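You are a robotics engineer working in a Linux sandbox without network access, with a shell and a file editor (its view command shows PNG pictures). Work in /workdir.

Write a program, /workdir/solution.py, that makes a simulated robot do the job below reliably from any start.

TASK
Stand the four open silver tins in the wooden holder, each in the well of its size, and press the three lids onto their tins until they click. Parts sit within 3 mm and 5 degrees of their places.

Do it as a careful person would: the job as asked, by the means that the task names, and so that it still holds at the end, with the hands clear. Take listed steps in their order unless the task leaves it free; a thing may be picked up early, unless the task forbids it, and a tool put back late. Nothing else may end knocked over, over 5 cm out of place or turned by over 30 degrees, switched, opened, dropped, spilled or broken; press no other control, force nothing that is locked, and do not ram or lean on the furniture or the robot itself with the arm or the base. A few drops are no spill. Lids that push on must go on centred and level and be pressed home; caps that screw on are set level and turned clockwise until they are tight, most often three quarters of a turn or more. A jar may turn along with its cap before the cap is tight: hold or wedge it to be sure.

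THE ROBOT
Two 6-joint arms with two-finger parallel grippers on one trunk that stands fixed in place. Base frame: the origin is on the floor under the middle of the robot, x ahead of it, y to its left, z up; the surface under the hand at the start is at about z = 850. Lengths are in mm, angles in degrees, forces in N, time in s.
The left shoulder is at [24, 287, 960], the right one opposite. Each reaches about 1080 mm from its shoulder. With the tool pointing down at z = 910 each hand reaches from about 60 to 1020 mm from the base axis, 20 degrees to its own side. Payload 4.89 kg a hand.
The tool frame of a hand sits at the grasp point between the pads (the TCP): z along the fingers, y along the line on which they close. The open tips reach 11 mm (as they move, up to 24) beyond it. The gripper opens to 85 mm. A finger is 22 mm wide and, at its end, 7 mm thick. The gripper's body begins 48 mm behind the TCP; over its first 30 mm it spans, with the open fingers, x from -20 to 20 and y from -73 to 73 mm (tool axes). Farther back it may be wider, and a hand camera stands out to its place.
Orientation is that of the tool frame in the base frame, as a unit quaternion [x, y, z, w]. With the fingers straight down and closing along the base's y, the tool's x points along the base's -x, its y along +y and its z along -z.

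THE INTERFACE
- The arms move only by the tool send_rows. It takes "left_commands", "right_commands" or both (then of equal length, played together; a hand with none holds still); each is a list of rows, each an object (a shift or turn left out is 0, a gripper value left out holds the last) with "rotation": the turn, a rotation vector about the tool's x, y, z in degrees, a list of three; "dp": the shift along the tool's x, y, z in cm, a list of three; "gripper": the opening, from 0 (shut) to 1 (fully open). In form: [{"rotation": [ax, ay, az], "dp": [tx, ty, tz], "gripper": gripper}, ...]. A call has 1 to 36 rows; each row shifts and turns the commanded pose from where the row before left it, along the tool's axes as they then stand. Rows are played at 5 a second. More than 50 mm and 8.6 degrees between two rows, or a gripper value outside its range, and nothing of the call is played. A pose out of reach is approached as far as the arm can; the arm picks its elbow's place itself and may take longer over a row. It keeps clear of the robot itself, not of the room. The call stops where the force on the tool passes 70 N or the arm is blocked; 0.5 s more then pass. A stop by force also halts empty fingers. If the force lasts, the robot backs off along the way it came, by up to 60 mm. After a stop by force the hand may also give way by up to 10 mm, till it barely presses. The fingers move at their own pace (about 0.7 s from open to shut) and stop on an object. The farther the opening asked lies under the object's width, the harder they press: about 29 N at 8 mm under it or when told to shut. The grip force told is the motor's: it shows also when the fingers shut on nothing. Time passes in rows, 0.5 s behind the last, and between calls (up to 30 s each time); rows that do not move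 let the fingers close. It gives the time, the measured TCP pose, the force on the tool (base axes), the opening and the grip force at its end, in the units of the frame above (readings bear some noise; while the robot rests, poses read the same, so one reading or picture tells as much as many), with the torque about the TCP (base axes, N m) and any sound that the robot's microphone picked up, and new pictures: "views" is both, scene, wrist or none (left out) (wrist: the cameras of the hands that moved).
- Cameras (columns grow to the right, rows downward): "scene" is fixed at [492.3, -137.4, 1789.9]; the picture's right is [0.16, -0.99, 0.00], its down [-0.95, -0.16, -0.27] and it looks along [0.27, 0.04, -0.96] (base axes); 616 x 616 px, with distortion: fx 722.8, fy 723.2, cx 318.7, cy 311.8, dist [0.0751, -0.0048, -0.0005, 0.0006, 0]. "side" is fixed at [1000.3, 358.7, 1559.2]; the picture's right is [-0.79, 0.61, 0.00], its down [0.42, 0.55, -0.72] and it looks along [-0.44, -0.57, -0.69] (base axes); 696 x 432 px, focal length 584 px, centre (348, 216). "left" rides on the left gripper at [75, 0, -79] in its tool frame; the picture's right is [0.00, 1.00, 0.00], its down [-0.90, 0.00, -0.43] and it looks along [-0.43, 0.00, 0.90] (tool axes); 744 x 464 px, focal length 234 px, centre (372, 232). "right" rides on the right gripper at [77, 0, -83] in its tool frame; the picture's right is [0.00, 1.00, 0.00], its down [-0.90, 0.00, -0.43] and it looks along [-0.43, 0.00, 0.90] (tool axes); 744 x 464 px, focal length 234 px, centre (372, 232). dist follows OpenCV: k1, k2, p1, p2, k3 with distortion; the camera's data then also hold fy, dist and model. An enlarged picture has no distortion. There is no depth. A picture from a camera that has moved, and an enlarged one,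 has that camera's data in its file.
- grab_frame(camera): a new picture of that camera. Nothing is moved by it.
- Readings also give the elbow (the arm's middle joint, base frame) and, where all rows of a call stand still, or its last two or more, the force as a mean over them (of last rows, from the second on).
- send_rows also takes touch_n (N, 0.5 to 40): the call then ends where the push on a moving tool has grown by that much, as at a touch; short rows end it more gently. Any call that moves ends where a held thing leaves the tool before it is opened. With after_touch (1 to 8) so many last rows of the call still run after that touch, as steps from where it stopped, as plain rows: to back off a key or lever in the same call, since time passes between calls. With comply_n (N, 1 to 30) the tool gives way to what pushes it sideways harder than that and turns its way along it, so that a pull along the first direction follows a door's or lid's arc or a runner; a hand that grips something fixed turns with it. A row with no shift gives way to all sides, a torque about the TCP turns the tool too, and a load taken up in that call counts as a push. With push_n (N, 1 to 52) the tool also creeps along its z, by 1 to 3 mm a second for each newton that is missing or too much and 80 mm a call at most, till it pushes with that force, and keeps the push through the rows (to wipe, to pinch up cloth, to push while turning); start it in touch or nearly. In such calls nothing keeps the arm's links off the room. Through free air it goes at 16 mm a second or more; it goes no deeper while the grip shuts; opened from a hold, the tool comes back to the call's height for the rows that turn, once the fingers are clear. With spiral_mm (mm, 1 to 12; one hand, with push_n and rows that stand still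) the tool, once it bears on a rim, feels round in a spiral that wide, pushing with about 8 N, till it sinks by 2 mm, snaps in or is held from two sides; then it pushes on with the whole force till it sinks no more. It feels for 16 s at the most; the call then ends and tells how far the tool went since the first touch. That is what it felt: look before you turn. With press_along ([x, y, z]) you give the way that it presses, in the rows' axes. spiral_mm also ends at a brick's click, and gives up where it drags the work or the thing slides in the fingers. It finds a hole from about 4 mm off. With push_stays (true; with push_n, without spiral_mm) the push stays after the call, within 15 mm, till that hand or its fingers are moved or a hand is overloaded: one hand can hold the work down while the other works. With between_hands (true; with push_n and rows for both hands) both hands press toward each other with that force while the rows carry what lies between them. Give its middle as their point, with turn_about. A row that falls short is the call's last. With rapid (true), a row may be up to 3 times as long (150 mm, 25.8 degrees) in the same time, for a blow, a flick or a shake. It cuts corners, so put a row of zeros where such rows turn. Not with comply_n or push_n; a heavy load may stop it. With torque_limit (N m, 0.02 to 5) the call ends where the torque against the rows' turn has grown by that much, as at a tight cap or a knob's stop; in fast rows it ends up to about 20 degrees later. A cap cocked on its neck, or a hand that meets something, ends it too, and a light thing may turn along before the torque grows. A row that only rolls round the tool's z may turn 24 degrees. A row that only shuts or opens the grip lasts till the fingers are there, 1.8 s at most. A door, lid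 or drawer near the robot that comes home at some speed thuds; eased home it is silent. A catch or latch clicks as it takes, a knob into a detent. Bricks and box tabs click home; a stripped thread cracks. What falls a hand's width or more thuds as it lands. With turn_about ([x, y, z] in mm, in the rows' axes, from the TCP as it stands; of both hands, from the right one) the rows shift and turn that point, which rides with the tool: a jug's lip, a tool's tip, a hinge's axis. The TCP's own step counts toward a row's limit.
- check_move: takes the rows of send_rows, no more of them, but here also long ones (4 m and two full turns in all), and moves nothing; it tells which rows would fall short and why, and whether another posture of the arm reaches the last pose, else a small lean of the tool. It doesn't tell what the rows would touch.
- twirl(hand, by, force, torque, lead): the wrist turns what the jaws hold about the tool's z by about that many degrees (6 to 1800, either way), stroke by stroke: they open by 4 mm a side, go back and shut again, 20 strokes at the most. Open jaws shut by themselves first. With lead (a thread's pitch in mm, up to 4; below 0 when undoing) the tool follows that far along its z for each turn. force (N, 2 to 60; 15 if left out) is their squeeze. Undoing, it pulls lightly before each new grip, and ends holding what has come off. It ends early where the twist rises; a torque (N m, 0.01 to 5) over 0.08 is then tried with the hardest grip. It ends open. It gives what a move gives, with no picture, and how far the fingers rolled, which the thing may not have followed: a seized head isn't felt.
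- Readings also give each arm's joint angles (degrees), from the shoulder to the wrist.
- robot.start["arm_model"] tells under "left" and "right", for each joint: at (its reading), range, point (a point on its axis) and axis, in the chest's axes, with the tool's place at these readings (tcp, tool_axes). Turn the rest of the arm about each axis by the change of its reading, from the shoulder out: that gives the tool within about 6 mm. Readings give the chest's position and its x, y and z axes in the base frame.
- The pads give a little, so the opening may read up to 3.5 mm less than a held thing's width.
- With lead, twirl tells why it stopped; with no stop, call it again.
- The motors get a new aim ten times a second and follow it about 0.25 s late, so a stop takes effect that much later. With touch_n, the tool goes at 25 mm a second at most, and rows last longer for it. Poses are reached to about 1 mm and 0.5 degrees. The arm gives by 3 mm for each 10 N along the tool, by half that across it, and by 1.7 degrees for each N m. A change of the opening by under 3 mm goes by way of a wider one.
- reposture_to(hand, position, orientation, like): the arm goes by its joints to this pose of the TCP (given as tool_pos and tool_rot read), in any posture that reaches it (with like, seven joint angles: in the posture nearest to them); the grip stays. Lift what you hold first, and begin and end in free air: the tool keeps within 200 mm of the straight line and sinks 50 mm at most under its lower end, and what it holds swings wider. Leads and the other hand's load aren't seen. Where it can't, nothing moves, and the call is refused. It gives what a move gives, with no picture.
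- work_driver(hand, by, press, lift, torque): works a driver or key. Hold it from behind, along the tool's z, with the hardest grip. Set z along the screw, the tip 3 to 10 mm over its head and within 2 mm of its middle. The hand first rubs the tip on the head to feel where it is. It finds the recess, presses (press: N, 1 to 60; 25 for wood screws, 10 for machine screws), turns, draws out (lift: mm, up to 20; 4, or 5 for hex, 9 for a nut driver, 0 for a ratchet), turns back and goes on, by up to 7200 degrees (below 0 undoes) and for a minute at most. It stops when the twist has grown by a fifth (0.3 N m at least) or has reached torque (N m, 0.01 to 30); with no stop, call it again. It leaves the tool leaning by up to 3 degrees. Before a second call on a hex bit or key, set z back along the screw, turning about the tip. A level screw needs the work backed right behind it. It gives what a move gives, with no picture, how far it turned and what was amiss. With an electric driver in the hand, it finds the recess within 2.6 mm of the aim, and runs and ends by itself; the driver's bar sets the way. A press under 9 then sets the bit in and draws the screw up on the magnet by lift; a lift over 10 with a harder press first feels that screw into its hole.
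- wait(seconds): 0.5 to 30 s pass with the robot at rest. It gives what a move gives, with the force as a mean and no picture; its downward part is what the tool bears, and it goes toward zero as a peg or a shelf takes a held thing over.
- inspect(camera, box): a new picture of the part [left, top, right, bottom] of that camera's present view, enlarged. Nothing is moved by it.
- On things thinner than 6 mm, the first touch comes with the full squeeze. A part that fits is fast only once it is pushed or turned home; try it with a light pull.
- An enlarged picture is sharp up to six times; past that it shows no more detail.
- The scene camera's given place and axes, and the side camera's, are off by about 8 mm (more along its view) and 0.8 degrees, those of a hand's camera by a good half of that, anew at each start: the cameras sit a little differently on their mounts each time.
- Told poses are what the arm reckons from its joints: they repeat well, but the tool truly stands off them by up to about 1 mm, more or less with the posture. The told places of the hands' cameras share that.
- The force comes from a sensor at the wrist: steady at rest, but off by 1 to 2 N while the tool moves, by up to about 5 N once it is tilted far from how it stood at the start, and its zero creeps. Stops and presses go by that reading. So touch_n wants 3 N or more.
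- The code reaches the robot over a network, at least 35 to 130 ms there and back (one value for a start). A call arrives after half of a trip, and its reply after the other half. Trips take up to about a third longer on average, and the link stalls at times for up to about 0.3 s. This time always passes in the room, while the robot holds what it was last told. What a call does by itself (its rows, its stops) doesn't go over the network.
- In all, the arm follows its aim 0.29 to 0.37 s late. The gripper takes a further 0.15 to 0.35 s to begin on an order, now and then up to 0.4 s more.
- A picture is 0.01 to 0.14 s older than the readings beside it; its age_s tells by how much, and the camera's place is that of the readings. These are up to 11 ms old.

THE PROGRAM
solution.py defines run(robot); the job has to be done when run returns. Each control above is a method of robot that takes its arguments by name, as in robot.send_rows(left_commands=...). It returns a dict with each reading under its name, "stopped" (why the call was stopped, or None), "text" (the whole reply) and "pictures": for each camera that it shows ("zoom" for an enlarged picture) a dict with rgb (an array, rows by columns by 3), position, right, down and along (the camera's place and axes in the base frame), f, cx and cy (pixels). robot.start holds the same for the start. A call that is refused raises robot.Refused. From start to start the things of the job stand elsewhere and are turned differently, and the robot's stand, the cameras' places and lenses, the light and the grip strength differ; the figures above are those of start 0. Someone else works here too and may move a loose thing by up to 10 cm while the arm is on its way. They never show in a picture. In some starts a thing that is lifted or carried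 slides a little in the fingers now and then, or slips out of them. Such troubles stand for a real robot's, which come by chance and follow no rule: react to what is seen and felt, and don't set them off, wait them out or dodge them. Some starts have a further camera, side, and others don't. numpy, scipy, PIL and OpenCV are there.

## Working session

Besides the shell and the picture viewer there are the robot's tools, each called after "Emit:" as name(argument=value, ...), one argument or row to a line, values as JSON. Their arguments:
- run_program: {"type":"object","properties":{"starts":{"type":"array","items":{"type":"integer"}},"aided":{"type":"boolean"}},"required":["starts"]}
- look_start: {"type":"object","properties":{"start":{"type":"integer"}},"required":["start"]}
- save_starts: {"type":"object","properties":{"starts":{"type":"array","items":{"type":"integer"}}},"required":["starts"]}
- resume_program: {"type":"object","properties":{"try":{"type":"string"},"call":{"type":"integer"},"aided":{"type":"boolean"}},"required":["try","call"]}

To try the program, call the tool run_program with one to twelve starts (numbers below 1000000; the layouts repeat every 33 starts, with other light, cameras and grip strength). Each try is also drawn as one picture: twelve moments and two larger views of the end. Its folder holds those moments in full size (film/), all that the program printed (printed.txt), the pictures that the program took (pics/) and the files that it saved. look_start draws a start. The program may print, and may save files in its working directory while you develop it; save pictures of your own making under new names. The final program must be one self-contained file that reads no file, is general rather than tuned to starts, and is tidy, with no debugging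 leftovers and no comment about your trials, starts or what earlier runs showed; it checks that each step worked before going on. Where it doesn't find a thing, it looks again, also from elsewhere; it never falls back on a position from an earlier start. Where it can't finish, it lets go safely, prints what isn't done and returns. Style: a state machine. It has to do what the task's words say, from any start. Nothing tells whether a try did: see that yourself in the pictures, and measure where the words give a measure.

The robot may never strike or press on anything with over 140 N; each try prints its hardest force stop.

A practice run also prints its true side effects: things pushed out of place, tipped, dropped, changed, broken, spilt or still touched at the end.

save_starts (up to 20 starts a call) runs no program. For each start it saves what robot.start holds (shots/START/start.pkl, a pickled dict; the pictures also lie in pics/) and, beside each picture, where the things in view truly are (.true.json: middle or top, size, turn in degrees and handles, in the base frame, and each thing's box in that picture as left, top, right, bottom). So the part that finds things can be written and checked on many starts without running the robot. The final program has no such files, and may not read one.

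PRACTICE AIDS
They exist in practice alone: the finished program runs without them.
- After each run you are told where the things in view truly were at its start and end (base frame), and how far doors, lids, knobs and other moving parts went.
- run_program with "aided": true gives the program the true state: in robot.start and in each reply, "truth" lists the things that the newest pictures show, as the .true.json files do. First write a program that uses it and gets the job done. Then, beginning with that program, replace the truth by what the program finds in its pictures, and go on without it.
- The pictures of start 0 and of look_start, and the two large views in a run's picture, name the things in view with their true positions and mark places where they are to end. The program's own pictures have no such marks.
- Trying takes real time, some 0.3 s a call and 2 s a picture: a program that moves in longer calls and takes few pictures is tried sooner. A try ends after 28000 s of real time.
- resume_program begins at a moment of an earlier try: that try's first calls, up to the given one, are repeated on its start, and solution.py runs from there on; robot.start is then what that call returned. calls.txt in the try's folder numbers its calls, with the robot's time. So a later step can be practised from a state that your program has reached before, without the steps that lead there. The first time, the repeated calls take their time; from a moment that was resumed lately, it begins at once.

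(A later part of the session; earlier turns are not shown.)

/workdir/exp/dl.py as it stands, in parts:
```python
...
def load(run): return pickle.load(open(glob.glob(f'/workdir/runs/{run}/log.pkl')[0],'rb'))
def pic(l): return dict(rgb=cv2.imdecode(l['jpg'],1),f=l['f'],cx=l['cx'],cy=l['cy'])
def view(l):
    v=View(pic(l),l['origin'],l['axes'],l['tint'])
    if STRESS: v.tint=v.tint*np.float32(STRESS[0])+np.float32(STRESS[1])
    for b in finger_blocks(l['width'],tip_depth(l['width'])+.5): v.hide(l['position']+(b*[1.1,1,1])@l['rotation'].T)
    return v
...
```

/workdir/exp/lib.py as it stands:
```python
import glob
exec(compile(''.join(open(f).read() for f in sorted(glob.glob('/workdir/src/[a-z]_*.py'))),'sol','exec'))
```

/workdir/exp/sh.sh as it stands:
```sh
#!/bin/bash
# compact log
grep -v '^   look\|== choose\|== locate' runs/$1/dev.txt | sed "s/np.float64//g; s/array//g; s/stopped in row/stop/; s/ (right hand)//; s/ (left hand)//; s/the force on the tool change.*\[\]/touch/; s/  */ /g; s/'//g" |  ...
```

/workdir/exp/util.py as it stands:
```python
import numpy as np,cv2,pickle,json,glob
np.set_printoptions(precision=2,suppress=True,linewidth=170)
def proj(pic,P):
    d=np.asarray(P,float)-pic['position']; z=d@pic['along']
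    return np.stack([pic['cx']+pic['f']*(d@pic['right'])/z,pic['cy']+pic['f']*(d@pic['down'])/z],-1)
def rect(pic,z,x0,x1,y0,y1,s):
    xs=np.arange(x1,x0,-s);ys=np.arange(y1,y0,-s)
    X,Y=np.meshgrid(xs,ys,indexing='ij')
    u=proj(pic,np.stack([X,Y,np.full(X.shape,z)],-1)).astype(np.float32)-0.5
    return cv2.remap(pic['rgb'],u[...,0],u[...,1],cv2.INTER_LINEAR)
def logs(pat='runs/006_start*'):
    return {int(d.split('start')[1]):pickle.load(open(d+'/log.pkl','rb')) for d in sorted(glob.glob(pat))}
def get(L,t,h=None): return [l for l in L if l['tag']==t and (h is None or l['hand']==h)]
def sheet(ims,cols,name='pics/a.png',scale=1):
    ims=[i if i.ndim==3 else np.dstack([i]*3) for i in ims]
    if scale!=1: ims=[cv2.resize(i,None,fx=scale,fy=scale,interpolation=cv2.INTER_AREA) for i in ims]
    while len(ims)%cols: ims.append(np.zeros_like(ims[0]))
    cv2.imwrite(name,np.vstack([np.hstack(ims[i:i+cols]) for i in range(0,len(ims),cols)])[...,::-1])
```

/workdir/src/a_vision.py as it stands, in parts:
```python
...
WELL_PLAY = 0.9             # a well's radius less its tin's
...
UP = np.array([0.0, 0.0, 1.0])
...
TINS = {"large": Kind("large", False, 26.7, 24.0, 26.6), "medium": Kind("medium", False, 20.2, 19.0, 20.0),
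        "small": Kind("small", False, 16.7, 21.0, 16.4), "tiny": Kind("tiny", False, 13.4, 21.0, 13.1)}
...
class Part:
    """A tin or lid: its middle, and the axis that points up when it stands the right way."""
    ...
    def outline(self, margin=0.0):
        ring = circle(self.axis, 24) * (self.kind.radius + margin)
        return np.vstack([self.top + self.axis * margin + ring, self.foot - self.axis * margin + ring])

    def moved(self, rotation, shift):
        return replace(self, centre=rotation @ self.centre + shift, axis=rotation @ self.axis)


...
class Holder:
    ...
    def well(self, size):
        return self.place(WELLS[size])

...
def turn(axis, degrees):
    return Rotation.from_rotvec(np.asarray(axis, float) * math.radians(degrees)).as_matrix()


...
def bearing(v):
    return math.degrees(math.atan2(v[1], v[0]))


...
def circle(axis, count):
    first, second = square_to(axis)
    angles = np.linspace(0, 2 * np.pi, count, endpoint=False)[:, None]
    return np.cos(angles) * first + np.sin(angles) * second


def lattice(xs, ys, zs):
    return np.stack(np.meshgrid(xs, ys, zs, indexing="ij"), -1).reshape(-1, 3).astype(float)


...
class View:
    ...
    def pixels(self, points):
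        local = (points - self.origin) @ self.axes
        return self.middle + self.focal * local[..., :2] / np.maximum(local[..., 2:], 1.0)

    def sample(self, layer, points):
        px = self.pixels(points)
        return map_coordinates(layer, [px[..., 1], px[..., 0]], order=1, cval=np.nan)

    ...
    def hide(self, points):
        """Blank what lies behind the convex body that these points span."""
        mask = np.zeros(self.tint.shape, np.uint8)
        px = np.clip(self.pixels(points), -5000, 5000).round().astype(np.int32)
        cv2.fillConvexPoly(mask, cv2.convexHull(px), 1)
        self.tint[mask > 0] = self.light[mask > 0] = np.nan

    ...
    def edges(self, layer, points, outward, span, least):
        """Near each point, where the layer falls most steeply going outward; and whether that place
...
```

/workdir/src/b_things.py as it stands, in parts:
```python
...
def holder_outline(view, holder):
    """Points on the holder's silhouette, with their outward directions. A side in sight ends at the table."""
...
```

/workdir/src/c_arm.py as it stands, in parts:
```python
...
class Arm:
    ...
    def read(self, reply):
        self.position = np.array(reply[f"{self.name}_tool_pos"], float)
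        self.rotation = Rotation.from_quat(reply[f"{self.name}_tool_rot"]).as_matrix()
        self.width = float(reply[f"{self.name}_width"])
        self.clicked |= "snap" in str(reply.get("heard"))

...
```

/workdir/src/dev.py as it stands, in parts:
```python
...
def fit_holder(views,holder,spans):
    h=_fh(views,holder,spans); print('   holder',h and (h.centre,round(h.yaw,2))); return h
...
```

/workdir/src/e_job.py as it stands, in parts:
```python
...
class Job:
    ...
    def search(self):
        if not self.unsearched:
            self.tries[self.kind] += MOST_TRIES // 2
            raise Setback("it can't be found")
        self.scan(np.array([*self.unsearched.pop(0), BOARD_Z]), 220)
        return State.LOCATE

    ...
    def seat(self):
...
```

```bash
cd /workdir && grep -n -B40 -A14 "stopped on its way" runs/016_start9/dev.txt | cut -c1-230 | head -90
```

```text
17-== locate large tin t=31.0 n=19
18-   look 8 right [ 890.8 -205.2 1016. ]
19-   look 9 right [ 900.7 -289.9 1013.7]
20-   scene [('large tin', [899, -246, 874], 0, 0.0), ('medium tin', [840, -157, 872], 0, 0.1), ('small tin', [928, -138, 872], 0, 2.3), ('large lid', [725, 103, 855], 0, 0.5), ('small lid', [758, 9, 855], 0, 1.4), ('tiny lid', [7
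21-== pick large tin t=41.3 n=24
22-   plan [ 899.2 -246.5  874. ] tilt 0 brg 0 ('right', array([ 901.4, -246.5,  895.4]), 0, 16, array([913.3,   8.8, 896.9]), 20, 16, 'TO_GOAL', 8.6)
23-   look 10 right [ 901.2 -246.5  939.9]
24-   disc (array([0.9, 0.3, 0. ]), 'r 26.12/26.60 sh 0.88', array([ 900.2, -246.2,  886. ]))
25-   call 29 right {'touch_n': 4.0} [902.3, -246.6, 895.6] F [-0.1, -0.4, 0.7] w 63.1   []
26-   call 30 right {} [902.3, -246.6, 895.8] F [0.0, 0.0, 0.4] w 53.2   []
27-   look 11 right [ 902.3 -246.6  895.8]
28-== seat large tin t=53.8 n=31
29-   look 12 right [913.2   8.  941.9]
30-   grip zero 0.78 [(0.0, 0.78, [0.0, 0.0]), (-6.0, 0.5, [1.5, -8.0]), (6.0, 0.43, [0.0, 5.5])]
31-   look 13 right [913.2   8.  941.9]
32-   holder (array([873.7,  44.2, 872. ]), np.float64(-0.15))
33-   call 39 right {'touch_n': 4.0} [911.7, 8.8, 897.4] F [-0.2, 0.2, 1.3] w 53.2  stopped in row 16 (right hand): the force on the tool change []
34-   call 40 right {} [911.7, 8.8, 897.3] F [0.2, 0.3, 0.6] w 62.4   []
35-== verify large tin t=71.8 n=41
36-   look 14 right [893.7   2.  955.6]
37-   disc (array([-0.5, -0.2,  0. ]), 'r 26.37/26.60 sh 0.99', array([909.1,   7.9, 887.5]))
38-== choose large tin t=74.6 n=44
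39-== locate medium tin t=74.6 n=44
40-   look 15 right [ 832.8 -115.  1011.3]
41-   look 16 right [ 848.  -198.5 1011.5]
42-   holder None
43-   holder None
44-   holder None
45-   scene [('large tin', [909, 8, 876], 0, 0.0), ('medium tin', [840, -158, 872], 0, 0.1), ('small tin', [928, -138, 872], 0, 0.2), ('large lid', [725, 103, 855], 0, 0.5), ('small lid', [758, 9, 855], 0, 1.4), ('tiny lid', [715,
46-== pick medium tin t=78.6 n=48
47-   plan [ 840.4 -157.7  871.5] tilt 0 brg 0 ('left', array([ 839.5, -157.2,  897.8]), -30, 20, array([909.2,  81. , 899.3]), -60, 20, 'TO_GOAL', 14.2)
48-   look 17 left [ 839.1 -156.8  942.5]
49-   disc (array([0.6, 0.9, 0. ]), 'r 19.50/20.00 sh 0.99', array([ 841. , -156.8,  881. ]))
50-   call 54 left {'touch_n': 4.0} [840.2, -156.1, 898.1] F [-1.0, -1.9, 0.5] w 50.4   []
51-   call 55 left {} [840.2, -156.1, 898.2] F [-1.2, -2.3, 0.2] w 39.6   []
52-   look 18 left [ 840.2 -156.1  898.2]
53-== seat medium tin t=96.4 n=56
54-seat (medium tin): it slipped out of the fingers
55-== recover medium tin t=98.6 n=57
56-   call 58 left {} [838.9, -153.8, 960.1] F [-0.8, -2.6, -1.4] w 0.0  stopped in row 1 (left hand): the held thing left the tool;  []
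57:recover (medium tin): the left arm was stopped on its way
58-== recover medium tin t=99.4 n=58
59-   look 19 right [ 837.8 -116.  1062. ]
60-   look 20 right [ 851.8 -198.7 1062.1]
61-   holder (array([873.9,  45.1, 872. ]), np.float64(-0.35))
62-   scene [('large tin', [909, 8, 876], 0, 0.0), ('medium tin', [838, -156, 872], 0, 0.0), ('small tin', [928, -138, 872], 0, 0.4), ('large lid', [725, 103, 855], 0, 0.5), ('small lid', [757, 7, 855], 0, 0.1), ('tiny lid', [715,
63-== choose medium tin t=109.4 n=63
64-== locate medium tin t=109.4 n=63
65-   look 21 right [ 830.2 -113.8 1011.3]
66-   look 22 right [ 845.6 -198.1 1011.7]
67-   holder (array([875. ,  44.8, 872. ]), np.float64(-0.62))
68-   scene [('large tin', [909, 8, 876], 0, 0.0), ('medium tin', [838, -156, 872], 0, 0.1), ('small tin', [928, -138, 872], 0, 0.6), ('large lid', [725, 103, 855], 0, 0.5), ('small lid', [757, 7, 855], 0, 0.1), ('tiny lid', [715,
69-== pick medium tin t=114.8 n=67
70-   plan [ 838.3 -156.   871.5] tilt 0 brg 0 ('left', array([ 837.4, -155.4,  897.8]), -30, 20, array([910.9,  81.3, 899.3]), -60, 20, 'TO_GOAL', 14.2)
71-   look 23 left [ 837.1 -155.1  943.2]
```

```bash
cd /workdir && sed -n 54,62p runs/016_start9/calls.txt | cut -c1-400; echo; exp/sh.sh 016_start31 | sed -n 1,140p
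```

```text
54 94.6 s send_rows
55 96.4 s send_rows
56 96.5 s inspect
57 98.6 s send_rows
58 99.4 s send_rows
59 104.0 s send_rows
60 107.7 s send_rows
61 107.8 s inspect
62 109.4 s send_rows

== calibrate None t=0.0 n=0
 cal right [ 1.9 0.7 -8.3] [0.21, 0.13, -0.49] -0.37
 cal left [-1.7 -6.5 10.9] [-0.17, 0.0, -0.43] -0.36
== survey None t=9.6 n=6
 holder (([874.8, 93. , 872. ]), (-0.09))
 holder (([875.2, 96.8, 872. ]), (-0.17))
== pick large tin t=39.5 n=24
 plan [ 915.4 -248.7 874. ] tilt 0 brg 0 (right, ([ 914.2, -248.7, 895.6]), 0, 22, ([910. , 60.3, 897.1]), 20, 22, TO_GOAL, 16.2)
 disc (([0.9, 0.2, 0. ]), r 26.43/26.60 sh 0.93, ([ 916.3, -248.6, 886. ]))
 call 29 right {touch_n: 4.0} [915.4, -248.5, 896.0] F [-0.9, 0.8, 0.3] w 63.4 []
 call 30 right {} [915.4, -248.5, 896.1] F [-0.8, 1.1, 0.8] w 53.1 []
== seat large tin t=51.7 n=31
 grip zero 0.83 [(0.0, 0.83, [0.0, 0.0]), (-6.0, 0.5, [1.0, -7.0]), (6.0, 0.39, [-0.5, 6.5])]
 holder (([874.5, 95.8, 872. ]), (-0.23))
 call 39 right {touch_n: 4.0} [909.0, 59.6, 906.2] F [-0.7, 0.6, 1.4] w 53.1 stop 8: touch
 call 40 right {touch_n: 9} [909.2, 59.0, 904.4] F [-1.3, 0.3, 1.1] w 53.5 stop 10: touch
 call 41 right {push_n: 8, spiral_mm: 4} [910.4, 57.4, 896.5] F [-1.3, 0.0, 1.4] w 53.5 stop 3: it sank and bears again, or i [[1.0, -1.5, -7.7]]
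 call 42 right {} [910.4, 57.4, 896.5] F [-1.3, 0.4, 0.1] w 62.4 []
== verify large tin t=75.0 n=43
 disc (([ 1. , -2.1, 0. ]), r 26.78/26.60 sh 0.99, ([911.3, 57.5, 887.5]))
== pick medium tin t=81.3 n=50
 plan [ 836.5 -130.6 871.5] tilt 0 brg 0 (left, ([ 837.3, -131. , 897.4]), -30, 16, ([911.2, 130.9, 898.9]), -50, 16, TO_GOAL, 9.2)
 disc (([-0.5, 2.4, 0. ]), r 19.48/20.00 sh 0.97, ([ 836. , -128.2, 881. ]))
 call 56 left {touch_n: 4.0} [836.7, -128.6, 897.1] F [-0.4, -0.4, 0.1] w 50.5 []
 call 57 left {} [836.7, -128.6, 897.3] F [-0.2, -0.4, -0.1] w 39.9 []
== seat medium tin t=98.7 n=58
 grip zero 0.73 [(0.0, 0.73, [0.0, 0.0]), (-6.0, 0.51, [6.0, -4.5]), (6.0, 0.42, [-5.0, 3.5])]
 holder (([874. , 95.8, 872. ]), (0.11))
 call 66 left {touch_n: 4.0} [910.2, 131.5, 898.6] F [0.0, -0.3, 0.9] w 39.9 stop 16: touch
 call 67 left {} [910.2, 131.4, 898.6] F [0.0, -0.5, 0.4] w 49.2 []
== verify medium tin t=115.5 n=68
 disc (([-0.4, -0.5, 0. ]), r 19.86/20.00 sh 0.97, ([909.5, 131.4, 882.5]))
 holder None
== pick small tin t=128.6 n=76
 plan [895.8 -94.5 872.5] tilt 0 brg 0 (right, ([896.4, -94.4, 897.3]), 10, 8, ([838.6, 60. , 898.8]), 20, 8, TO_GOAL, 2.2)
 disc (([ 0.5, -0.2, 0. ]), r 16.12/16.40 sh 1.00, ([896.3, -94.7, 883. ]))
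 call 81 right {touch_n: 4.0} [896.3, -94.3, 897.7] F [-0.5, 0.4, 0.5] w 43.6 []
 call 82 right {} [896.2, -94.3, 897.8] F [-0.4, 0.2, 0.3] w 32.3 []
== seat small tin t=140.3 n=83
 grip zero 0.83 [(0.0, 0.83, [0.0, 0.0]), (-6.0, 0.52, [-6.0, 7.0]), (6.0, 0.52, [3.5, -2.5])]
 holder (([876.2, 95.5, 872. ]), (-0.07))
 call 91 right {touch_n: 4.0} [840.4, 59.4, 908.0] F [-0.2, 0.3, 0.8] w 32.3 stop 7: touch
 call 92 right {touch_n: 9} [840.3, 59.0, 906.9] F [-0.7, -0.3, 1.3] w 32.3 stop 8: touch
 call 93 right {push_n: 8, spiral_mm: 4} [834.9, 54.0, 897.8] F [5.2, -4.1, 7.8] w 32.3 [[-5.4, -5.2, -8.9]]
 call 94 right {} [835.0, 54.0, 897.9] F [0.0, 0.0, -0.4] w 41.6 []
== verify small tin t=174.7 n=95
 disc (([-4.7, -5.6, 0. ]), r 16.42/16.40 sh 0.97, ([835.5, 54. , 884.5]))
verify (small tin): it isnt at its place
== recover small tin t=177.9 n=98
 holder (([873.6, 90.8, 872. ]), (-1.63))
 holder (([873.8, 90.9, 872. ]), (-1.63))
== verify small tin t=186.2 n=106
 disc (([-1.4, -1.9, 0. ]), r 16.38/16.40 sh 0.97, ([835.4, 54. , 884.5]))
== pick tiny tin t=193.3 n=112
 plan [ 795.4 -243.3 872.5] tilt 0 brg 0 (right, ([ 795.6, -244.1, 898.9]), -70, 16, ([839.5, 128.3, 900.4]), 30, 16, TO_GOAL, 9.7)
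 disc (([0.5, 0.1, 0. ]), r 12.87/13.10 sh 0.97, ([ 795.9, -243.2, 883. ]))
 call 117 right {touch_n: 4.0} [795.6, -243.6, 899.0] F [-0.1, 0.3, 0.2] w 36.3 []
 call 118 right {} [795.6, -243.6, 898.9] F [-0.2, 0.3, 0.1] w 26.4 []
== seat tiny tin t=205.3 n=119
 grip zero 0.53 [(0.0, 0.53, [0.0, 0.0]), (-6.0, 0.47, [-2.0, 1.5]), (6.0, 0.46, [3.0, -3.0])]
 holder (([874.4, 87.3, 872. ]), (-1.34))
 call 127 right {touch_n: 4.0} [839.1, 124.8, 900.6] F [-0.6, 0.1, 1.4] w 26.4 stop 17: touch
 call 128 right {} [839.0, 124.9, 900.6] F [-0.5, -0.2, 0.1] w 35.6 []
== verify tiny tin t=223.3 n=129
 disc (([-0.9, 0.3, 0. ]), r 13.12/13.10 sh 1.00, ([838.4, 124.5, 884.5]))
== pick large lid t=235.6 n=137
 plan [732.6 140.8 855. ] tilt 0 brg 0 (left, ([734. , 139.1, 873.7]), -50, 12, ([911. , 48.8, 902.2]), -50, 12, TO_GOAL, 10.7)
 disc (([0.5, 0.7, 0. ]), r 27.12/27.40 sh 0.99, ([733.1, 141.4, 860. ]))
 call 142 left {touch_n: 4.0} [735.5, 139.8, 873.6] F [-0.5, -0.5, 0.0] w 67.3 []
 call 143 left {} [734.6, 139.6, 873.8] F [-0.1, -0.2, -0.1] w 56.1 []
== cap large lid t=246.6 n=144
 grip zero 0.79 [(0.0, 0.8, [0.5, -0.5]), (-6.0, 0.49, [-6.0, 8.0]), (6.0, 0.5, [-6.0, 3.0])]
 disc (([-3.2, 4.1, 0. ]), r 26.51/26.60 sh 0.98, ([906.4, 54.5, 887.5]))
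 call 151 left {touch_n: 4.0} [908.1, 52.8, 903.7] F [-0.1, -0.5, 1.1] w 56.1 stop 15: touch
 call 152 left {touch_n: 14} [908.2, 53.0, 901.3] F [-0.9, -0.3, 13.2] w 56.1 snap []
 call 153 left {} [908.0, 52.8, 900.7] F [-0.2, -0.4, -0.1] w 65.3 []
== verify large lid t=265.4 n=154
 disc (([-3. , 3.7, 0. ]), r 27.21/27.40 sh 0.97, ([906.6, 54.2, 888.5]))
verify (large lid): it isnt at its place
== recover large lid t=268.7 n=157
 holder (([871.8, 90.3, 872. ]), (-1.19))
 holder (([872.3, 90.2, 872. ]), (-1.49))
== verify large lid t=278.1 n=165
 disc (([-0.7, 1. , 0. ]), r 27.25/27.40 sh 0.97, ([906.7, 54.2, 888.5]))
== press large lid t=281.6 n=167
 call 170 left {touch_n: 30} [914.6, 52.8, 913.8] F [-0.5, -0.1, 4.2] w 0.0 stop 29: touch
== pick small lid t=296.7 n=175
 plan [737.8 68.1 855. ] tilt 0 brg 0 (left, ([737.8, 68.1, 875.1]), -20, 0, ([835.4, 55.1, 900.6]), -10, 0, TO_GOAL, 6.0)
 disc (([ 0.5, -0.1, 0. ]), r 16.99/17.20 sh 0.97, ([738.3, 68. , 860. ]))
 call 180 left {touch_n: 4.0} [737.8, 67.9, 874.2] F [-0.5, -0.3, 0.0] w 46.9 []
 call 181 left {} [737.8, 68.0, 874.2] F [-0.4, -0.1, 0.0] w 36.0 []
== cap small lid t=307.4 n=182
 grip zero 0.55 [(0.0, 0.55, [0.0, 0.0]), (-6.0, 0.46, [-0.5, -1.5]), (6.0, 0.43, [1.0, 1.0])]
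 disc (([-0.9, 0.2, 0. ]), r 16.35/16.40 sh 0.96, ([834.5, 55.3, 884.5]))
 call 190 left {touch_n: 4.0} [834.1, 55.7, 901.3] F [-0.3, 0.2, 1.4] w 36.0 stop 15: touch
 call 191 left {touch_n: 14} [834.3, 55.1, 899.4] F [-1.1, 0.0, 14.2] w 36.0 snap []
 call 192 left {} [834.2, 55.1, 898.9] F [-0.6, 0.1, 0.0] w 44.9 []
== verify small lid t=326.8 n=193
 disc (([-0.4, -0.1, 0. ]), r 17.04/17.20 sh 0.94, ([835. , 55. , 885.5]))
== press small lid t=329.3 n=196
 call 199 left {touch_n: 30} [835.8, 54.3, 909.5] F [-1.8, 0.4, 3.6] w 0.0 stop 28: touch
== pick tiny lid t=344.6 n=204
 plan [722.2 -1.9 855. ] tilt 0 brg 0 (left, ([722.2, -1.9, 875.9]), -20, 0, ([837.3, 127.1, 901.4]), 0, 0, TO_GOAL, 6.1)
 disc (([ 0.3, -0.4, 0. ]), r 13.70/13.90 sh 0.97, ([722.6, -2.3, 860. ]))
 call 209 left {touch_n: 4.0} [723.1, -2.5, 876.1] F [-0.5, 0.0, 0.2] w 39.9 []
 call 210 left {} [723.2, -2.5, 876.1] F [-0.2, -0.2, 0.3] w 29.0 []
== cap tiny lid t=354.9 n=211
 grip zero 0.41 [(0.0, 0.45, [-1.0, 1.5]), (-6.0, 0.48, [-2.5, 2.0]), (6.0, 0.45, [4.5, -4.5])]
 disc (([-0.2, -0.9, 0. ]), r 13.06/13.10 sh 0.92, ([837.1, 126.2, 884.5]))
 call 219 left {touch_n: 4.0} [838.0, 126.5, 903.0] F [-0.5, 0.1, 1.4] w 29.0 stop 16: touch
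 call 220 left {touch_n: 14} [838.3, 126.4, 901.1] F [-2.9, 1.4, 14.0] w 29.0 snap []
 call 221 left {} [838.3, 126.5, 900.6] F [-0.2, -0.3, 0.0] w 38.3 []
== verify tiny lid t=374.8 n=222
 disc (([ 0.4, -0.5, 0. ]), r 13.74/13.90 sh 0.96, ([837.7, 126.5, 885.5]))
== press tiny lid t=378.2 n=225
 call 228 left {touch_n: 30} [838.2, 126.7, 909.2] F [-1.2, 0.4, 4.3] w 0.0 stop 28: touch
== inspect tiny lid t=389.9 n=229
 holder (([872.1, 91.9, 872. ]), (-1.52))
== finish tiny lid t=393.0 n=233
All four tins stand in their wells, and the lids are on.
```

View /workdir/runs/016_start31/film.png

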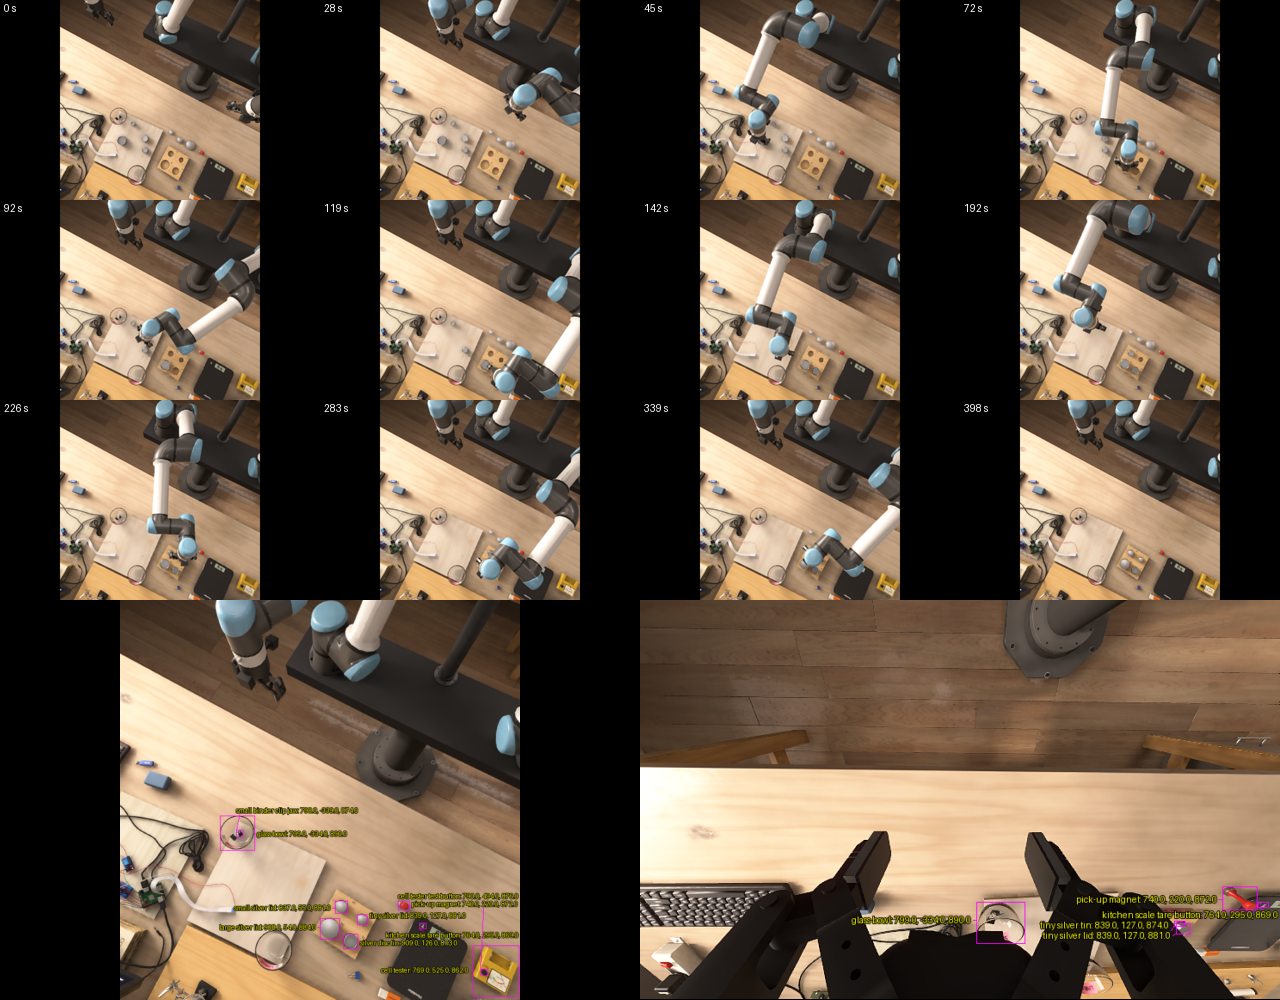

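```bash
cd /workdir && ls runs/016_start31/film; grep -n "look" runs/016_start31/dev.txt | head -30; cat exp/dl.py
```

```text
00_0s.png
01_28s.png
02_45s.png
03_72s.png
04_92s.png
05_119s.png
06_142s.png
07_192s.png
08_226s.png
09_283s.png
10_339s.png
11_398s.png
5:   look 2 right [ 785.6 -149.8 1101.1]
6:   look 3 right [ 796.7 -231.7 1101.9]
9:   look 4 left [ 799.5  170.6 1101.3]
10:   look 5 left [ 780.6   89.1 1102.7]
13:   look 6 left [ 580.5   36.3 1102.4]
14:   look 7 left [ 539.5  -36.8 1102.6]
18:   look 8 right [ 903.2 -207.2 1013.9]
19:   look 9 right [ 911.8 -291.1 1013.3]
23:   look 10 right [ 914.5 -248.6  940.3]
27:   look 11 right [ 915.4 -248.5  896.1]
29:   look 12 right [910.3  60.1 942.5]
31:   look 13 right [910.3  60.1 942.5]
38:   look 14 right [890.3  51.7 954.5]
42:   look 15 right [ 828.6  -89.5 1010.6]
43:   look 16 right [ 843.8 -171.3 1011. ]
47:   look 17 left [ 836.9 -130.5  942.1]
51:   look 18 left [ 836.7 -128.6  897.3]
53:   look 19 left [911.3 131.  943.5]
55:   look 20 left [911.3 131.  943.5]
60:   look 21 left [905.4 132.6 952.6]
64:   look 22 right [ 866.4  -57.5 1010.6]
65:   look 23 right [ 890.6 -138.7 1011.9]
70:   look 24 right [897.  -94.9 941.2]
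74:   look 25 right [896.2 -94.3 897.8]
76:   look 26 right [838.7  59.5 944.9]
78:   look 27 right [838.7  59.5 944.9]
85:   look 28 right [831.3  56.  953.7]
89:   look 29 right [ 785.6   81.6 1059.2]
90:   look 30 right [ 825.3    7.6 1060.2]
95:   look 31 right [ 799.2   84.  1012.2]
import sys; sys.path.insert(0,'/workdir/exp')
from lib import *
import pickle,glob
from util import sheet
np.set_printoptions(precision=2,suppress=True,linewidth=200)
import os
STRESS=[float(x) for x in os.environ.get('STRESS','').split()]
def load(run): return pickle.load(open(glob.glob(f'/workdir/runs/{run}/log.pkl')[0],'rb'))
def pic(l): return dict(rgb=cv2.imdecode(l['jpg'],1),f=l['f'],cx=l['cx'],cy=l['cy'])
def view(l):
    v=View(pic(l),l['origin'],l['axes'],l['tint'])
    if STRESS: v.tint=v.tint*np.float32(STRESS[0])+np.float32(STRESS[1])
    for b in finger_blocks(l['width'],tip_depth(l['width'])+.5): v.hide(l['position']+(b*[1.1,1,1])@l['rotation'].T)
    return v
def draw(im,v,P,col=(255,0,0),r=1):
    for u in v.pixels(np.atleast_2d(P)): cv2.circle(im,(int(round(u[0])),int(round(u[1]))),r,col,-1)
    return im
if __name__=='__main__':
    L=load(sys.argv[1]); idx=[int(a) for a in sys.argv[2:]]
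    ims=[cv2.putText(pic(L[i])['rgb'],f"{i} {L[i]['state']} {L[i]['kind']}",(5,25),0,.8,(255,255,0),2) for i in idx]
    n=len(ims); sheet(ims,1 if n==1 else 2 if n<=4 else 3 if n<=9 else 4,scale=1 if n<=2 else .8 if n<=4 else .6 if n<=9 else .5)
```

```bash
cd /workdir && cat exp/lib.py; cat > exp/t20.py <<'E'
from dl import *
L=load(sys.argv[1]); ims=[]
for i in map(int,sys.argv[4:]):
    l=L[i]; v=view(l); h0=Holder(np.array([float(sys.argv[2]),float(sys.argv[3]),872.]),0.)
    h=fit_holder([v],h0,(6.,2.5)); print(i,h)
    S=2
    im=cv2.resize(pic(l)['rgb'],None,fx=S,fy=S,interpolation=cv2.INTER_CUBIC)
    def dr(P,col):
        for u in v.pixels(P): cv2.circle(im,(int(round(u[0]*S+.5)),int(round(u[1]*S+.5))),1,col,-1)
    P,N=holder_outline(v,h); dr(P,(255,0,0))
    e,seen,good=v.edges(-v.tint,P,N,2.5,.012); dr(e[good],(0,255,0))
    for s,t in TINS.items(): dr(h.well(s)+circle(UP,36)*(t.radius+WELL_PLAY),(0,0,255))
    ims.append(im)
sheet(ims,1,scale=1)
E
cd exp && python3 t20.py 016_start31 875 95 27
```

```text
import glob
exec(compile(''.join(open(f).read() for f in sorted(glob.glob('/workdir/src/[a-z]_*.py'))),'sol','exec'))
27 Holder(centre=array([876.25,  91.66, 872.  ]), yaw=np.float64(-0.07431279584795902))
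```

View /workdir/pics/a.png

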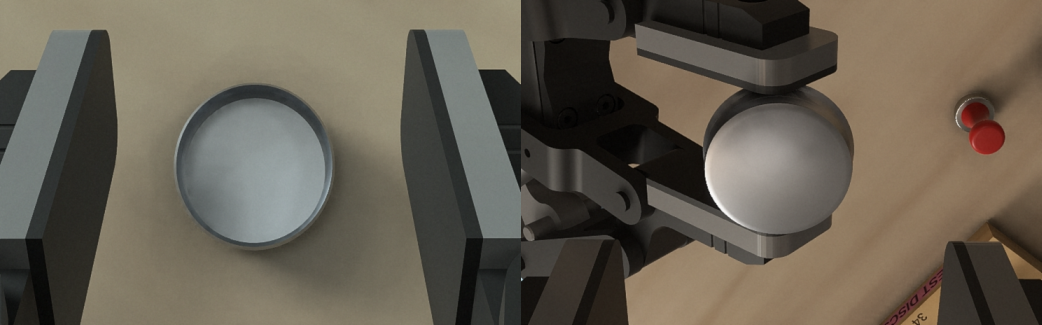

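```bash
cd /workdir && grep -n -A14 "def sheet" exp/util.py; ls -la pics exp/pics 2>/dev/null | head -30
```

```text
14:def sheet(ims,cols,name='pics/a.png',scale=1):
15-    ims=[i if i.ndim==3 else np.dstack([i]*3) for i in ims]
16-    if scale!=1: ims=[cv2.resize(i,None,fx=scale,fy=scale,interpolation=cv2.INTER_AREA) for i in ims]
17-    while len(ims)%cols: ims.append(np.zeros_like(ims[0]))
18-    cv2.imwrite(name,np.vstack([np.hstack(ims[i:i+cols]) for i in range(0,len(ims),cols)])[...,::-1])
pics:
total 21712
drwxr-xr-x 2 agent agent    4096 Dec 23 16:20 .
drwxr-xr-x 8 agent agent    4096 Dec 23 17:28 ..
-rw-r--r-- 1 agent agent  394460 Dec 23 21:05 a.png
-rw-r--r-- 1 agent agent 3163537 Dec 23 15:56 m0.png
-rw-r--r-- 1 agent agent 3081438 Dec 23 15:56 m12.png
-rw-r--r-- 1 agent agent 3225790 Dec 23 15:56 m18.png
-rw-r--r-- 1 agent agent 3119587 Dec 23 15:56 m24.png
-rw-r--r-- 1 agent agent 3095041 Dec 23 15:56 m30.png
-rw-r--r-- 1 agent agent 1890763 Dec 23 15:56 m36.png
-rw-r--r-- 1 agent agent 3151843 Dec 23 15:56 m6.png
-rw-r--r-- 1 agent agent 1081434 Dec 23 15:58 tiny.png
```

```bash
cd /workdir && sed -i "s#name='pics/a.png'#name='/workdir/pics/a.png'#" exp/util.py && python3 exp/t20.py 016_start31 875 95 27
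```

```text
27 Holder(centre=array([876.25,  91.66, 872.  ]), yaw=np.float64(-0.07431279584795902))
```

View /workdir/pics/a.png

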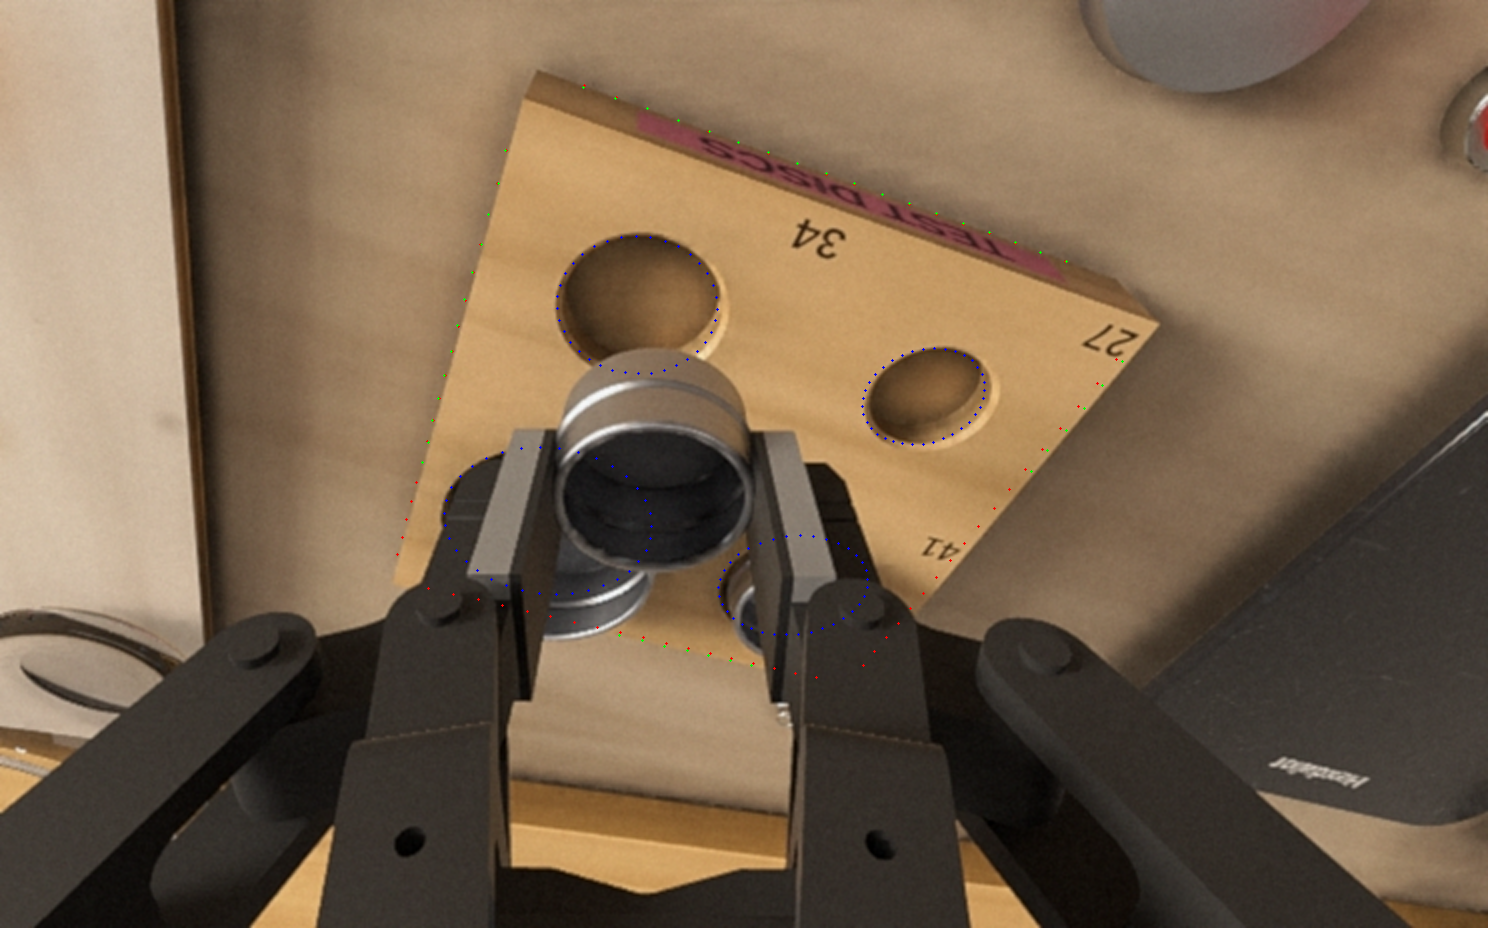

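```bash
cd /workdir && cat > exp/t21.py <<'E'
import re,glob
rows=[]
for f in sorted(glob.glob('/workdir/runs/01[036]_*/dev.txt')):
    t=open(f).read()
    for blk in re.split(r'(?m)^== ',t):
        if blk.startswith(('seat','cap')):
            rows.append((f.split('/')[3],blk.split(' t=')[0],"'touch_n': 9" in blk,'spiral' in blk))
for s in('seat','cap'):
    r=[x for x in rows if x[1].startswith(s)]
    print(s,len(r),'firm',sum(x[2] for x in r),'spiral',sum(x[3] for x in r))
    for x in r:
        if x[2]: print('  ',x)
E
python3 exp/t21.py
```

```text
seat 157 firm 15 spiral 10
   ('010_start3', 'seat large tin', True, True)
   ('010_start5', 'seat medium tin', True, False)
   ('013_start12', 'seat tiny tin', True, False)
   ('013_start19', 'seat small tin', True, True)
   ('013_start19', 'seat tiny tin', True, True)
   ('013_start24', 'seat medium tin', True, True)
   ('013_start46', 'seat medium tin', True, True)
   ('013_start50', 'seat tiny tin', True, True)
   ('016_start12', 'seat medium tin', True, True)
   ('016_start12', 'seat small tin', True, False)
   ('016_start25', 'seat tiny tin', True, False)
   ('016_start31', 'seat large tin', True, True)
   ('016_start31', 'seat small tin', True, True)
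   ('016_start42', 'seat medium tin', True, True)
   ('016_start9', 'seat tiny tin', True, False)
cap 113 firm 15 spiral 8
   ('010_start2', 'cap small lid', True, False)
   ('010_start5', 'cap large lid', True, False)
   ('010_start6', 'cap large lid', True, False)
   ('013_start12', 'cap tiny lid', True, True)
   ('013_start12', 'cap tiny lid', True, True)
   ('013_start12', 'cap tiny lid', True, True)
   ('013_start12', 'cap tiny lid', True, True)
   ('013_start12', 'cap tiny lid', True, True)
   ('013_start12', 'cap tiny lid', True, True)
   ('013_start12', 'cap tiny lid', True, True)
   ('013_start12', 'cap tiny lid', True, True)
   ('013_start19', 'cap large lid', True, False)
   ('013_start46', 'cap small lid', True, False)
   ('016_start30', 'cap large lid', True, False)
   ('016_start32', 'cap large lid', True, False)
```

```bash
cd /workdir && cat > exp/t22.py <<'E'
from dl import *
import re
def cases():
    out=[]
    for f in sorted(glob.glob('/workdir/runs/01[036]_*/dev.txt')):
        run=f.split('/')[3]; L=None
        blks=re.split(r'(?m)^== ',open(f).read())
        for n,blk in enumerate(blks):
            if not blk.startswith('seat') or not blks[n+1].startswith('verify'): continue
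            L=L or load(run)
            size=blk.split()[1]
            looks=[int(x) for x in re.findall(r'look (\d+)',blk)]
            h=re.search(r'holder \(array\(\[(.*?)\]\), np.float64\((.*?)\)',blk)
            h=Holder(np.array(eval(h.group(1))),float(h.group(2)))
            d=re.findall(r'array\(\[(.*?)\]\)',blks[n+1])
            if len(d)<2: continue
            ver=np.array(eval(d[1]))
            calls=re.findall(r'call \d+ \w+ \{.*?\} \[(.*?)\]',blk)
            l=L[looks[-1]]
            end=np.array(eval(calls[-1]))+l['rotation']@l['held'][0]
            out.append(dict(run=run,size=size,l=l,i=looks[-1],h=h,ver=ver,end=end,firm="'touch_n': 9" in blk,spiral='spiral' in blk))
    return out
if __name__=='__main__':
    C=cases(); pickle.dump([{**c,'h':(c['h'].centre,c['h'].yaw)} for c in C],open('/tmp/seat.pkl','wb')); print(len(C))
E
python3 exp/t22.py
cat > exp/t23.py <<'E'
from dl import *
C=pickle.load(open('/tmp/seat.pkl','rb'))
def getview(c):
    l=c['l']; v=view(l); p=Part(TINS[c['size']],*l['held']).moved(l['rotation'],l['position']); v.hide(p.outline(2.)); return v
def rim_fit(v,centre,radius,dbg=None):
    # brute force: mean |radial slope| of light
    out=circle(UP,90); best=None
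    c=centre
    for span,step in((4,.5),(.6,.15)):
        st=np.arange(-span,span+1e-6,step); sh=lattice(st,st,[0])
        rs=radius+np.array([-.4,0,.4])
        P=c+sh[:,None,None,None]+out[None,None,:,None]*(rs[None,:,None,None,None]+np.array([-.5,.5])[None,None,None,:,None])
        S=np.abs(np.diff(v.sample(v.light,P),axis=-1))[...,0]
        sc=np.nanmean(np.tanh(S/.15),axis=-1)
        k=np.unravel_index(np.nanargmax(sc),sc.shape); c=c+sh[k[0]]
    return c,sc.max(),np.isfinite(S[k]).mean(),rs[k[1]]-radius
if __name__=='__main__':
  E=[]
  for c in C:
    v=getview(c); h=Holder(*c['h']); w=h.well(c['size']); R=c['l']['rotation']; yaw=bearing(R[:,1])-90; T=turn(UP,yaw)
    r,sc,seen,dr=rim_fit(v,w,TINS[c['size']].radius+WELL_PLAY)
    row=np.r_[((r-w)@T)[:2],((c['ver']-w)@T)[:2],((c['end']-w)@T)[:2]]
    E.append(np.r_[row,c['firm'],sc,seen,dr])
    if c['firm'] or np.linalg.norm(row[:2])>1.5: print(c['run'],c['i'],c['size'],'rim',row[:2],'ver',row[2:4],'end',row[4:],'F' if c['firm'] else '','S' if c['spiral'] else '','%.2f %.2f %.1f'%(sc,seen,dr))
  E=np.array(E); ok=E[:,6]==0
  print('clean mean',E[ok].mean(0)); print('clean sd',E[ok].std(0)); print('rim-ver',(E[ok,:2]-E[ok,2:4]).mean(0),(E[ok,:2]-E[ok,2:4]).std(0))
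E
python3 exp/t23.py
```

```text
140
010_start1 16 large rim [-1.73 -0.81] ver [-0.14 -0.08] end [-0.66 -0.03]   0.97 0.51 -0.4
010_start11 18 large rim [-0.75 -1.64] ver [0.04 0.25] end [-0.04  0.09]   0.98 0.52 -0.4
010_start14 16 large rim [-1.51 -0.93] ver [-0.23  0.28] end [-0.17  0.18]   0.98 0.48 -0.4
010_start14 37 tiny rim [-1.39 -0.75] ver [-0.42 -0.35] end [-0.19  0.06]   0.99 0.67 -0.4
010_start2 13 large rim [-1.36 -1.26] ver [ 1.13 -0.41] end [ 0.49 -0.29]   0.97 0.56 -0.4
010_start3 13 large rim [-3.11 -1.7 ] ver [-0.9  -0.79] end [-0.54 -0.43] F S 0.98 0.51 -0.4
010_start5 23 medium rim [-1.68  0.39] ver [0.33 0.95] end [-0.36  0.53] F  0.94 0.60 0.0
010_start7 20 medium rim [-1.39  1.18] ver [ 0.35 -0.17] end [0.45 0.1 ]   0.95 0.56 -0.4
010_start7 27 small rim [-2.3  1. ] ver [-0.47  0.32] end [-0.09 -0.12]   0.98 0.58 -0.4
013_start12 13 large rim [-1.91 -2.34] ver [-0.02 -0.09] end [-0.11 -0.04]   0.93 0.59 -0.4
013_start12 40 small rim [-1.2 -1.5] ver [-0.87 -0.73] end [-0.52 -0.03]   0.98 0.61 -0.4
013_start12 54 tiny rim [-0.74 -1.33] ver [-0.21 -0.46] end [ 0.09 -0.1 ] F  1.00 0.64 -0.4
013_start16 16 large rim [-1.33 -1.1 ] ver [-0.29 -0.41] end [-0.08 -0.16]   0.93 0.51 -0.4
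013_start16 37 tiny rim [-0.93 -1.34] ver [ 0.04 -0.32] end [-0.13 -0.28]   0.98 0.70 0.0
013_start18 32 small rim [-1.43 -1.42] ver [-0.59 -0.27] end [-0.38  0.23]   0.98 0.59 -0.4
013_start18 39 tiny rim [-1.5  -0.11] ver [-0.26 -0.49] end [-0.03 -0.49]   0.99 0.67 -0.4
013_start19 16 large rim [-0.35 -1.74] ver [-0.15 -0.34] end [ 0.17 -0.1 ]   0.95 0.48 -0.4
013_start19 30 small rim [-1.07 -1.41] ver [-0.29  0.2 ] end [0.49 0.32] F S 0.97 0.67 -0.4
013_start19 48 tiny rim [-1.35  1.  ] ver [-1.64  1.87] end [-2.47  1.79] F S 0.98 0.69 0.0
013_start20 37 tiny rim [-1.16 -1.22] ver [ 0.18 -0.73] end [ 0.32 -0.65]   0.98 0.83 -0.4
013_start21 42 tiny rim [-1.52 -0.84] ver [-0.11 -0.41] end [ 0.11 -0.27]   0.98 0.70 -0.4
013_start24 20 medium rim [-1.43 -2.26] ver [0.81 0.49] end [1.28 0.23] F S 0.93 0.58 -0.4
013_start46 23 medium rim [-1.68 -1.01] ver [0.62 1.72] end [-1.22  0.99] F S 0.95 0.57 -0.4
013_start46 45 tiny rim [-1.14 -1.06] ver [-0.57  0.18] end [-0.3   0.08]   1.00 0.64 -0.4
013_start50 13 large rim [-2.51 -1.31] ver [-0.1  -0.27] end [ 0.17 -0.21]   0.96 0.56 -0.4
013_start50 39 tiny rim [-1.51  0.84] ver [0.13 0.83] end [-0.65  0.78] F S 0.99 0.67 -0.4
013_start8 39 tiny rim [-1.18 -1.07] ver [-0.34 -0.37] end [-0.12  0.07]   0.99 0.69 -0.4
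016_start0 60 tiny rim [-0.83 -1.52] ver [-0.12 -0.43] end [-0.06 -0.33]   0.99 0.69 -0.4
016_start12 13 large rim [-1.66 -2.21] ver [-0.03 -0.64] end [ 0.16 -0.52]   0.97 0.56 -0.4
016_start12 20 medium rim [-1.81 -1.84] ver [-0.77  0.95] end [-0.81  0.77] F S 0.94 0.76 0.0
016_start12 30 small rim [0. 0.] ver [-0.74 -0.26] end [ 1.21 -0.35] F  0.98 0.62 0.4
016_start17 25 medium rim [-1.6   0.81] ver [-0.52 -0.03] end [-0.38  0.36]   0.95 0.51 -0.4
016_start17 32 small rim [-1.45 -0.4 ] ver [-0.59 -0.1 ] end [-0.55 -0.1 ]   0.97 0.63 -0.4
016_start25 13 large rim [-0.87 -1.81] ver [ 0.38 -0.52] end [ 0.52 -0.26]   0.94 0.56 -0.4
016_start25 34 tiny rim [-0.23  0.89] ver [ 0.06 -0.06] end [0.47 0.01] F  0.98 0.77 0.0
016_start30 13 large rim [-1.53  0.18] ver [-0.54 -0.18] end [-0.53 -0.02]   0.93 0.64 -0.4
016_start30 27 small rim [-1.46  0.37] ver [-0.9  -0.08] end [-0.03  0.35]   0.97 0.74 -0.4
016_start30 34 tiny rim [-1.01 -1.19] ver [-0.13 -0.07] end [-0.04 -0.02]   0.99 0.66 -0.4
016_start31 13 large rim [-0.62 -4.35] ver [ 0.15 -2.35] end [ 0.04 -2.13] F S 0.91 0.62 0.0
016_start31 27 small rim [-0.89 -3.4 ] ver [-6.25 -3.66] end [-6.38 -3.41] F S 0.97 0.66 0.4
016_start31 39 tiny rim [0.01 1.72] ver [-0.55  0.74] end [-0.08  0.92]   0.97 0.96 0.0
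016_start32 36 small rim [-1.65  0.15] ver [ 0.36 -0.25] end [ 0.72 -0.15]   0.95 0.74 -0.4
016_start32 43 tiny rim [-1.43 -0.55] ver [-0.25 -0.11] end [-0.42  0.02]   0.97 0.69 -0.4
016_start42 13 large rim [-1.24 -0.93] ver [ 0.43 -0.5 ] end [ 0.33 -0.14]   0.93 0.57 -0.4
016_start42 25 medium rim [-1.36 -0.62] ver [-2.29  1.1 ] end [-2.56  0.36] F S 0.86 0.73 -0.4
016_start9 45 tiny rim [-0.6  -1.28] ver [-0.02 -0.38] end [ 0.05 -0.39] F  0.99 0.67 0.0
clean mean [-0.86 -0.22 -0.05 -0.22 -0.   -0.01  0.    0.97  0.62 -0.25]
clean sd [0.53 0.76 0.53 0.48 0.42 0.36 0.   0.02 0.09 0.23]
rim-ver [-0.81  0.  ] [0.68 0.84]
```

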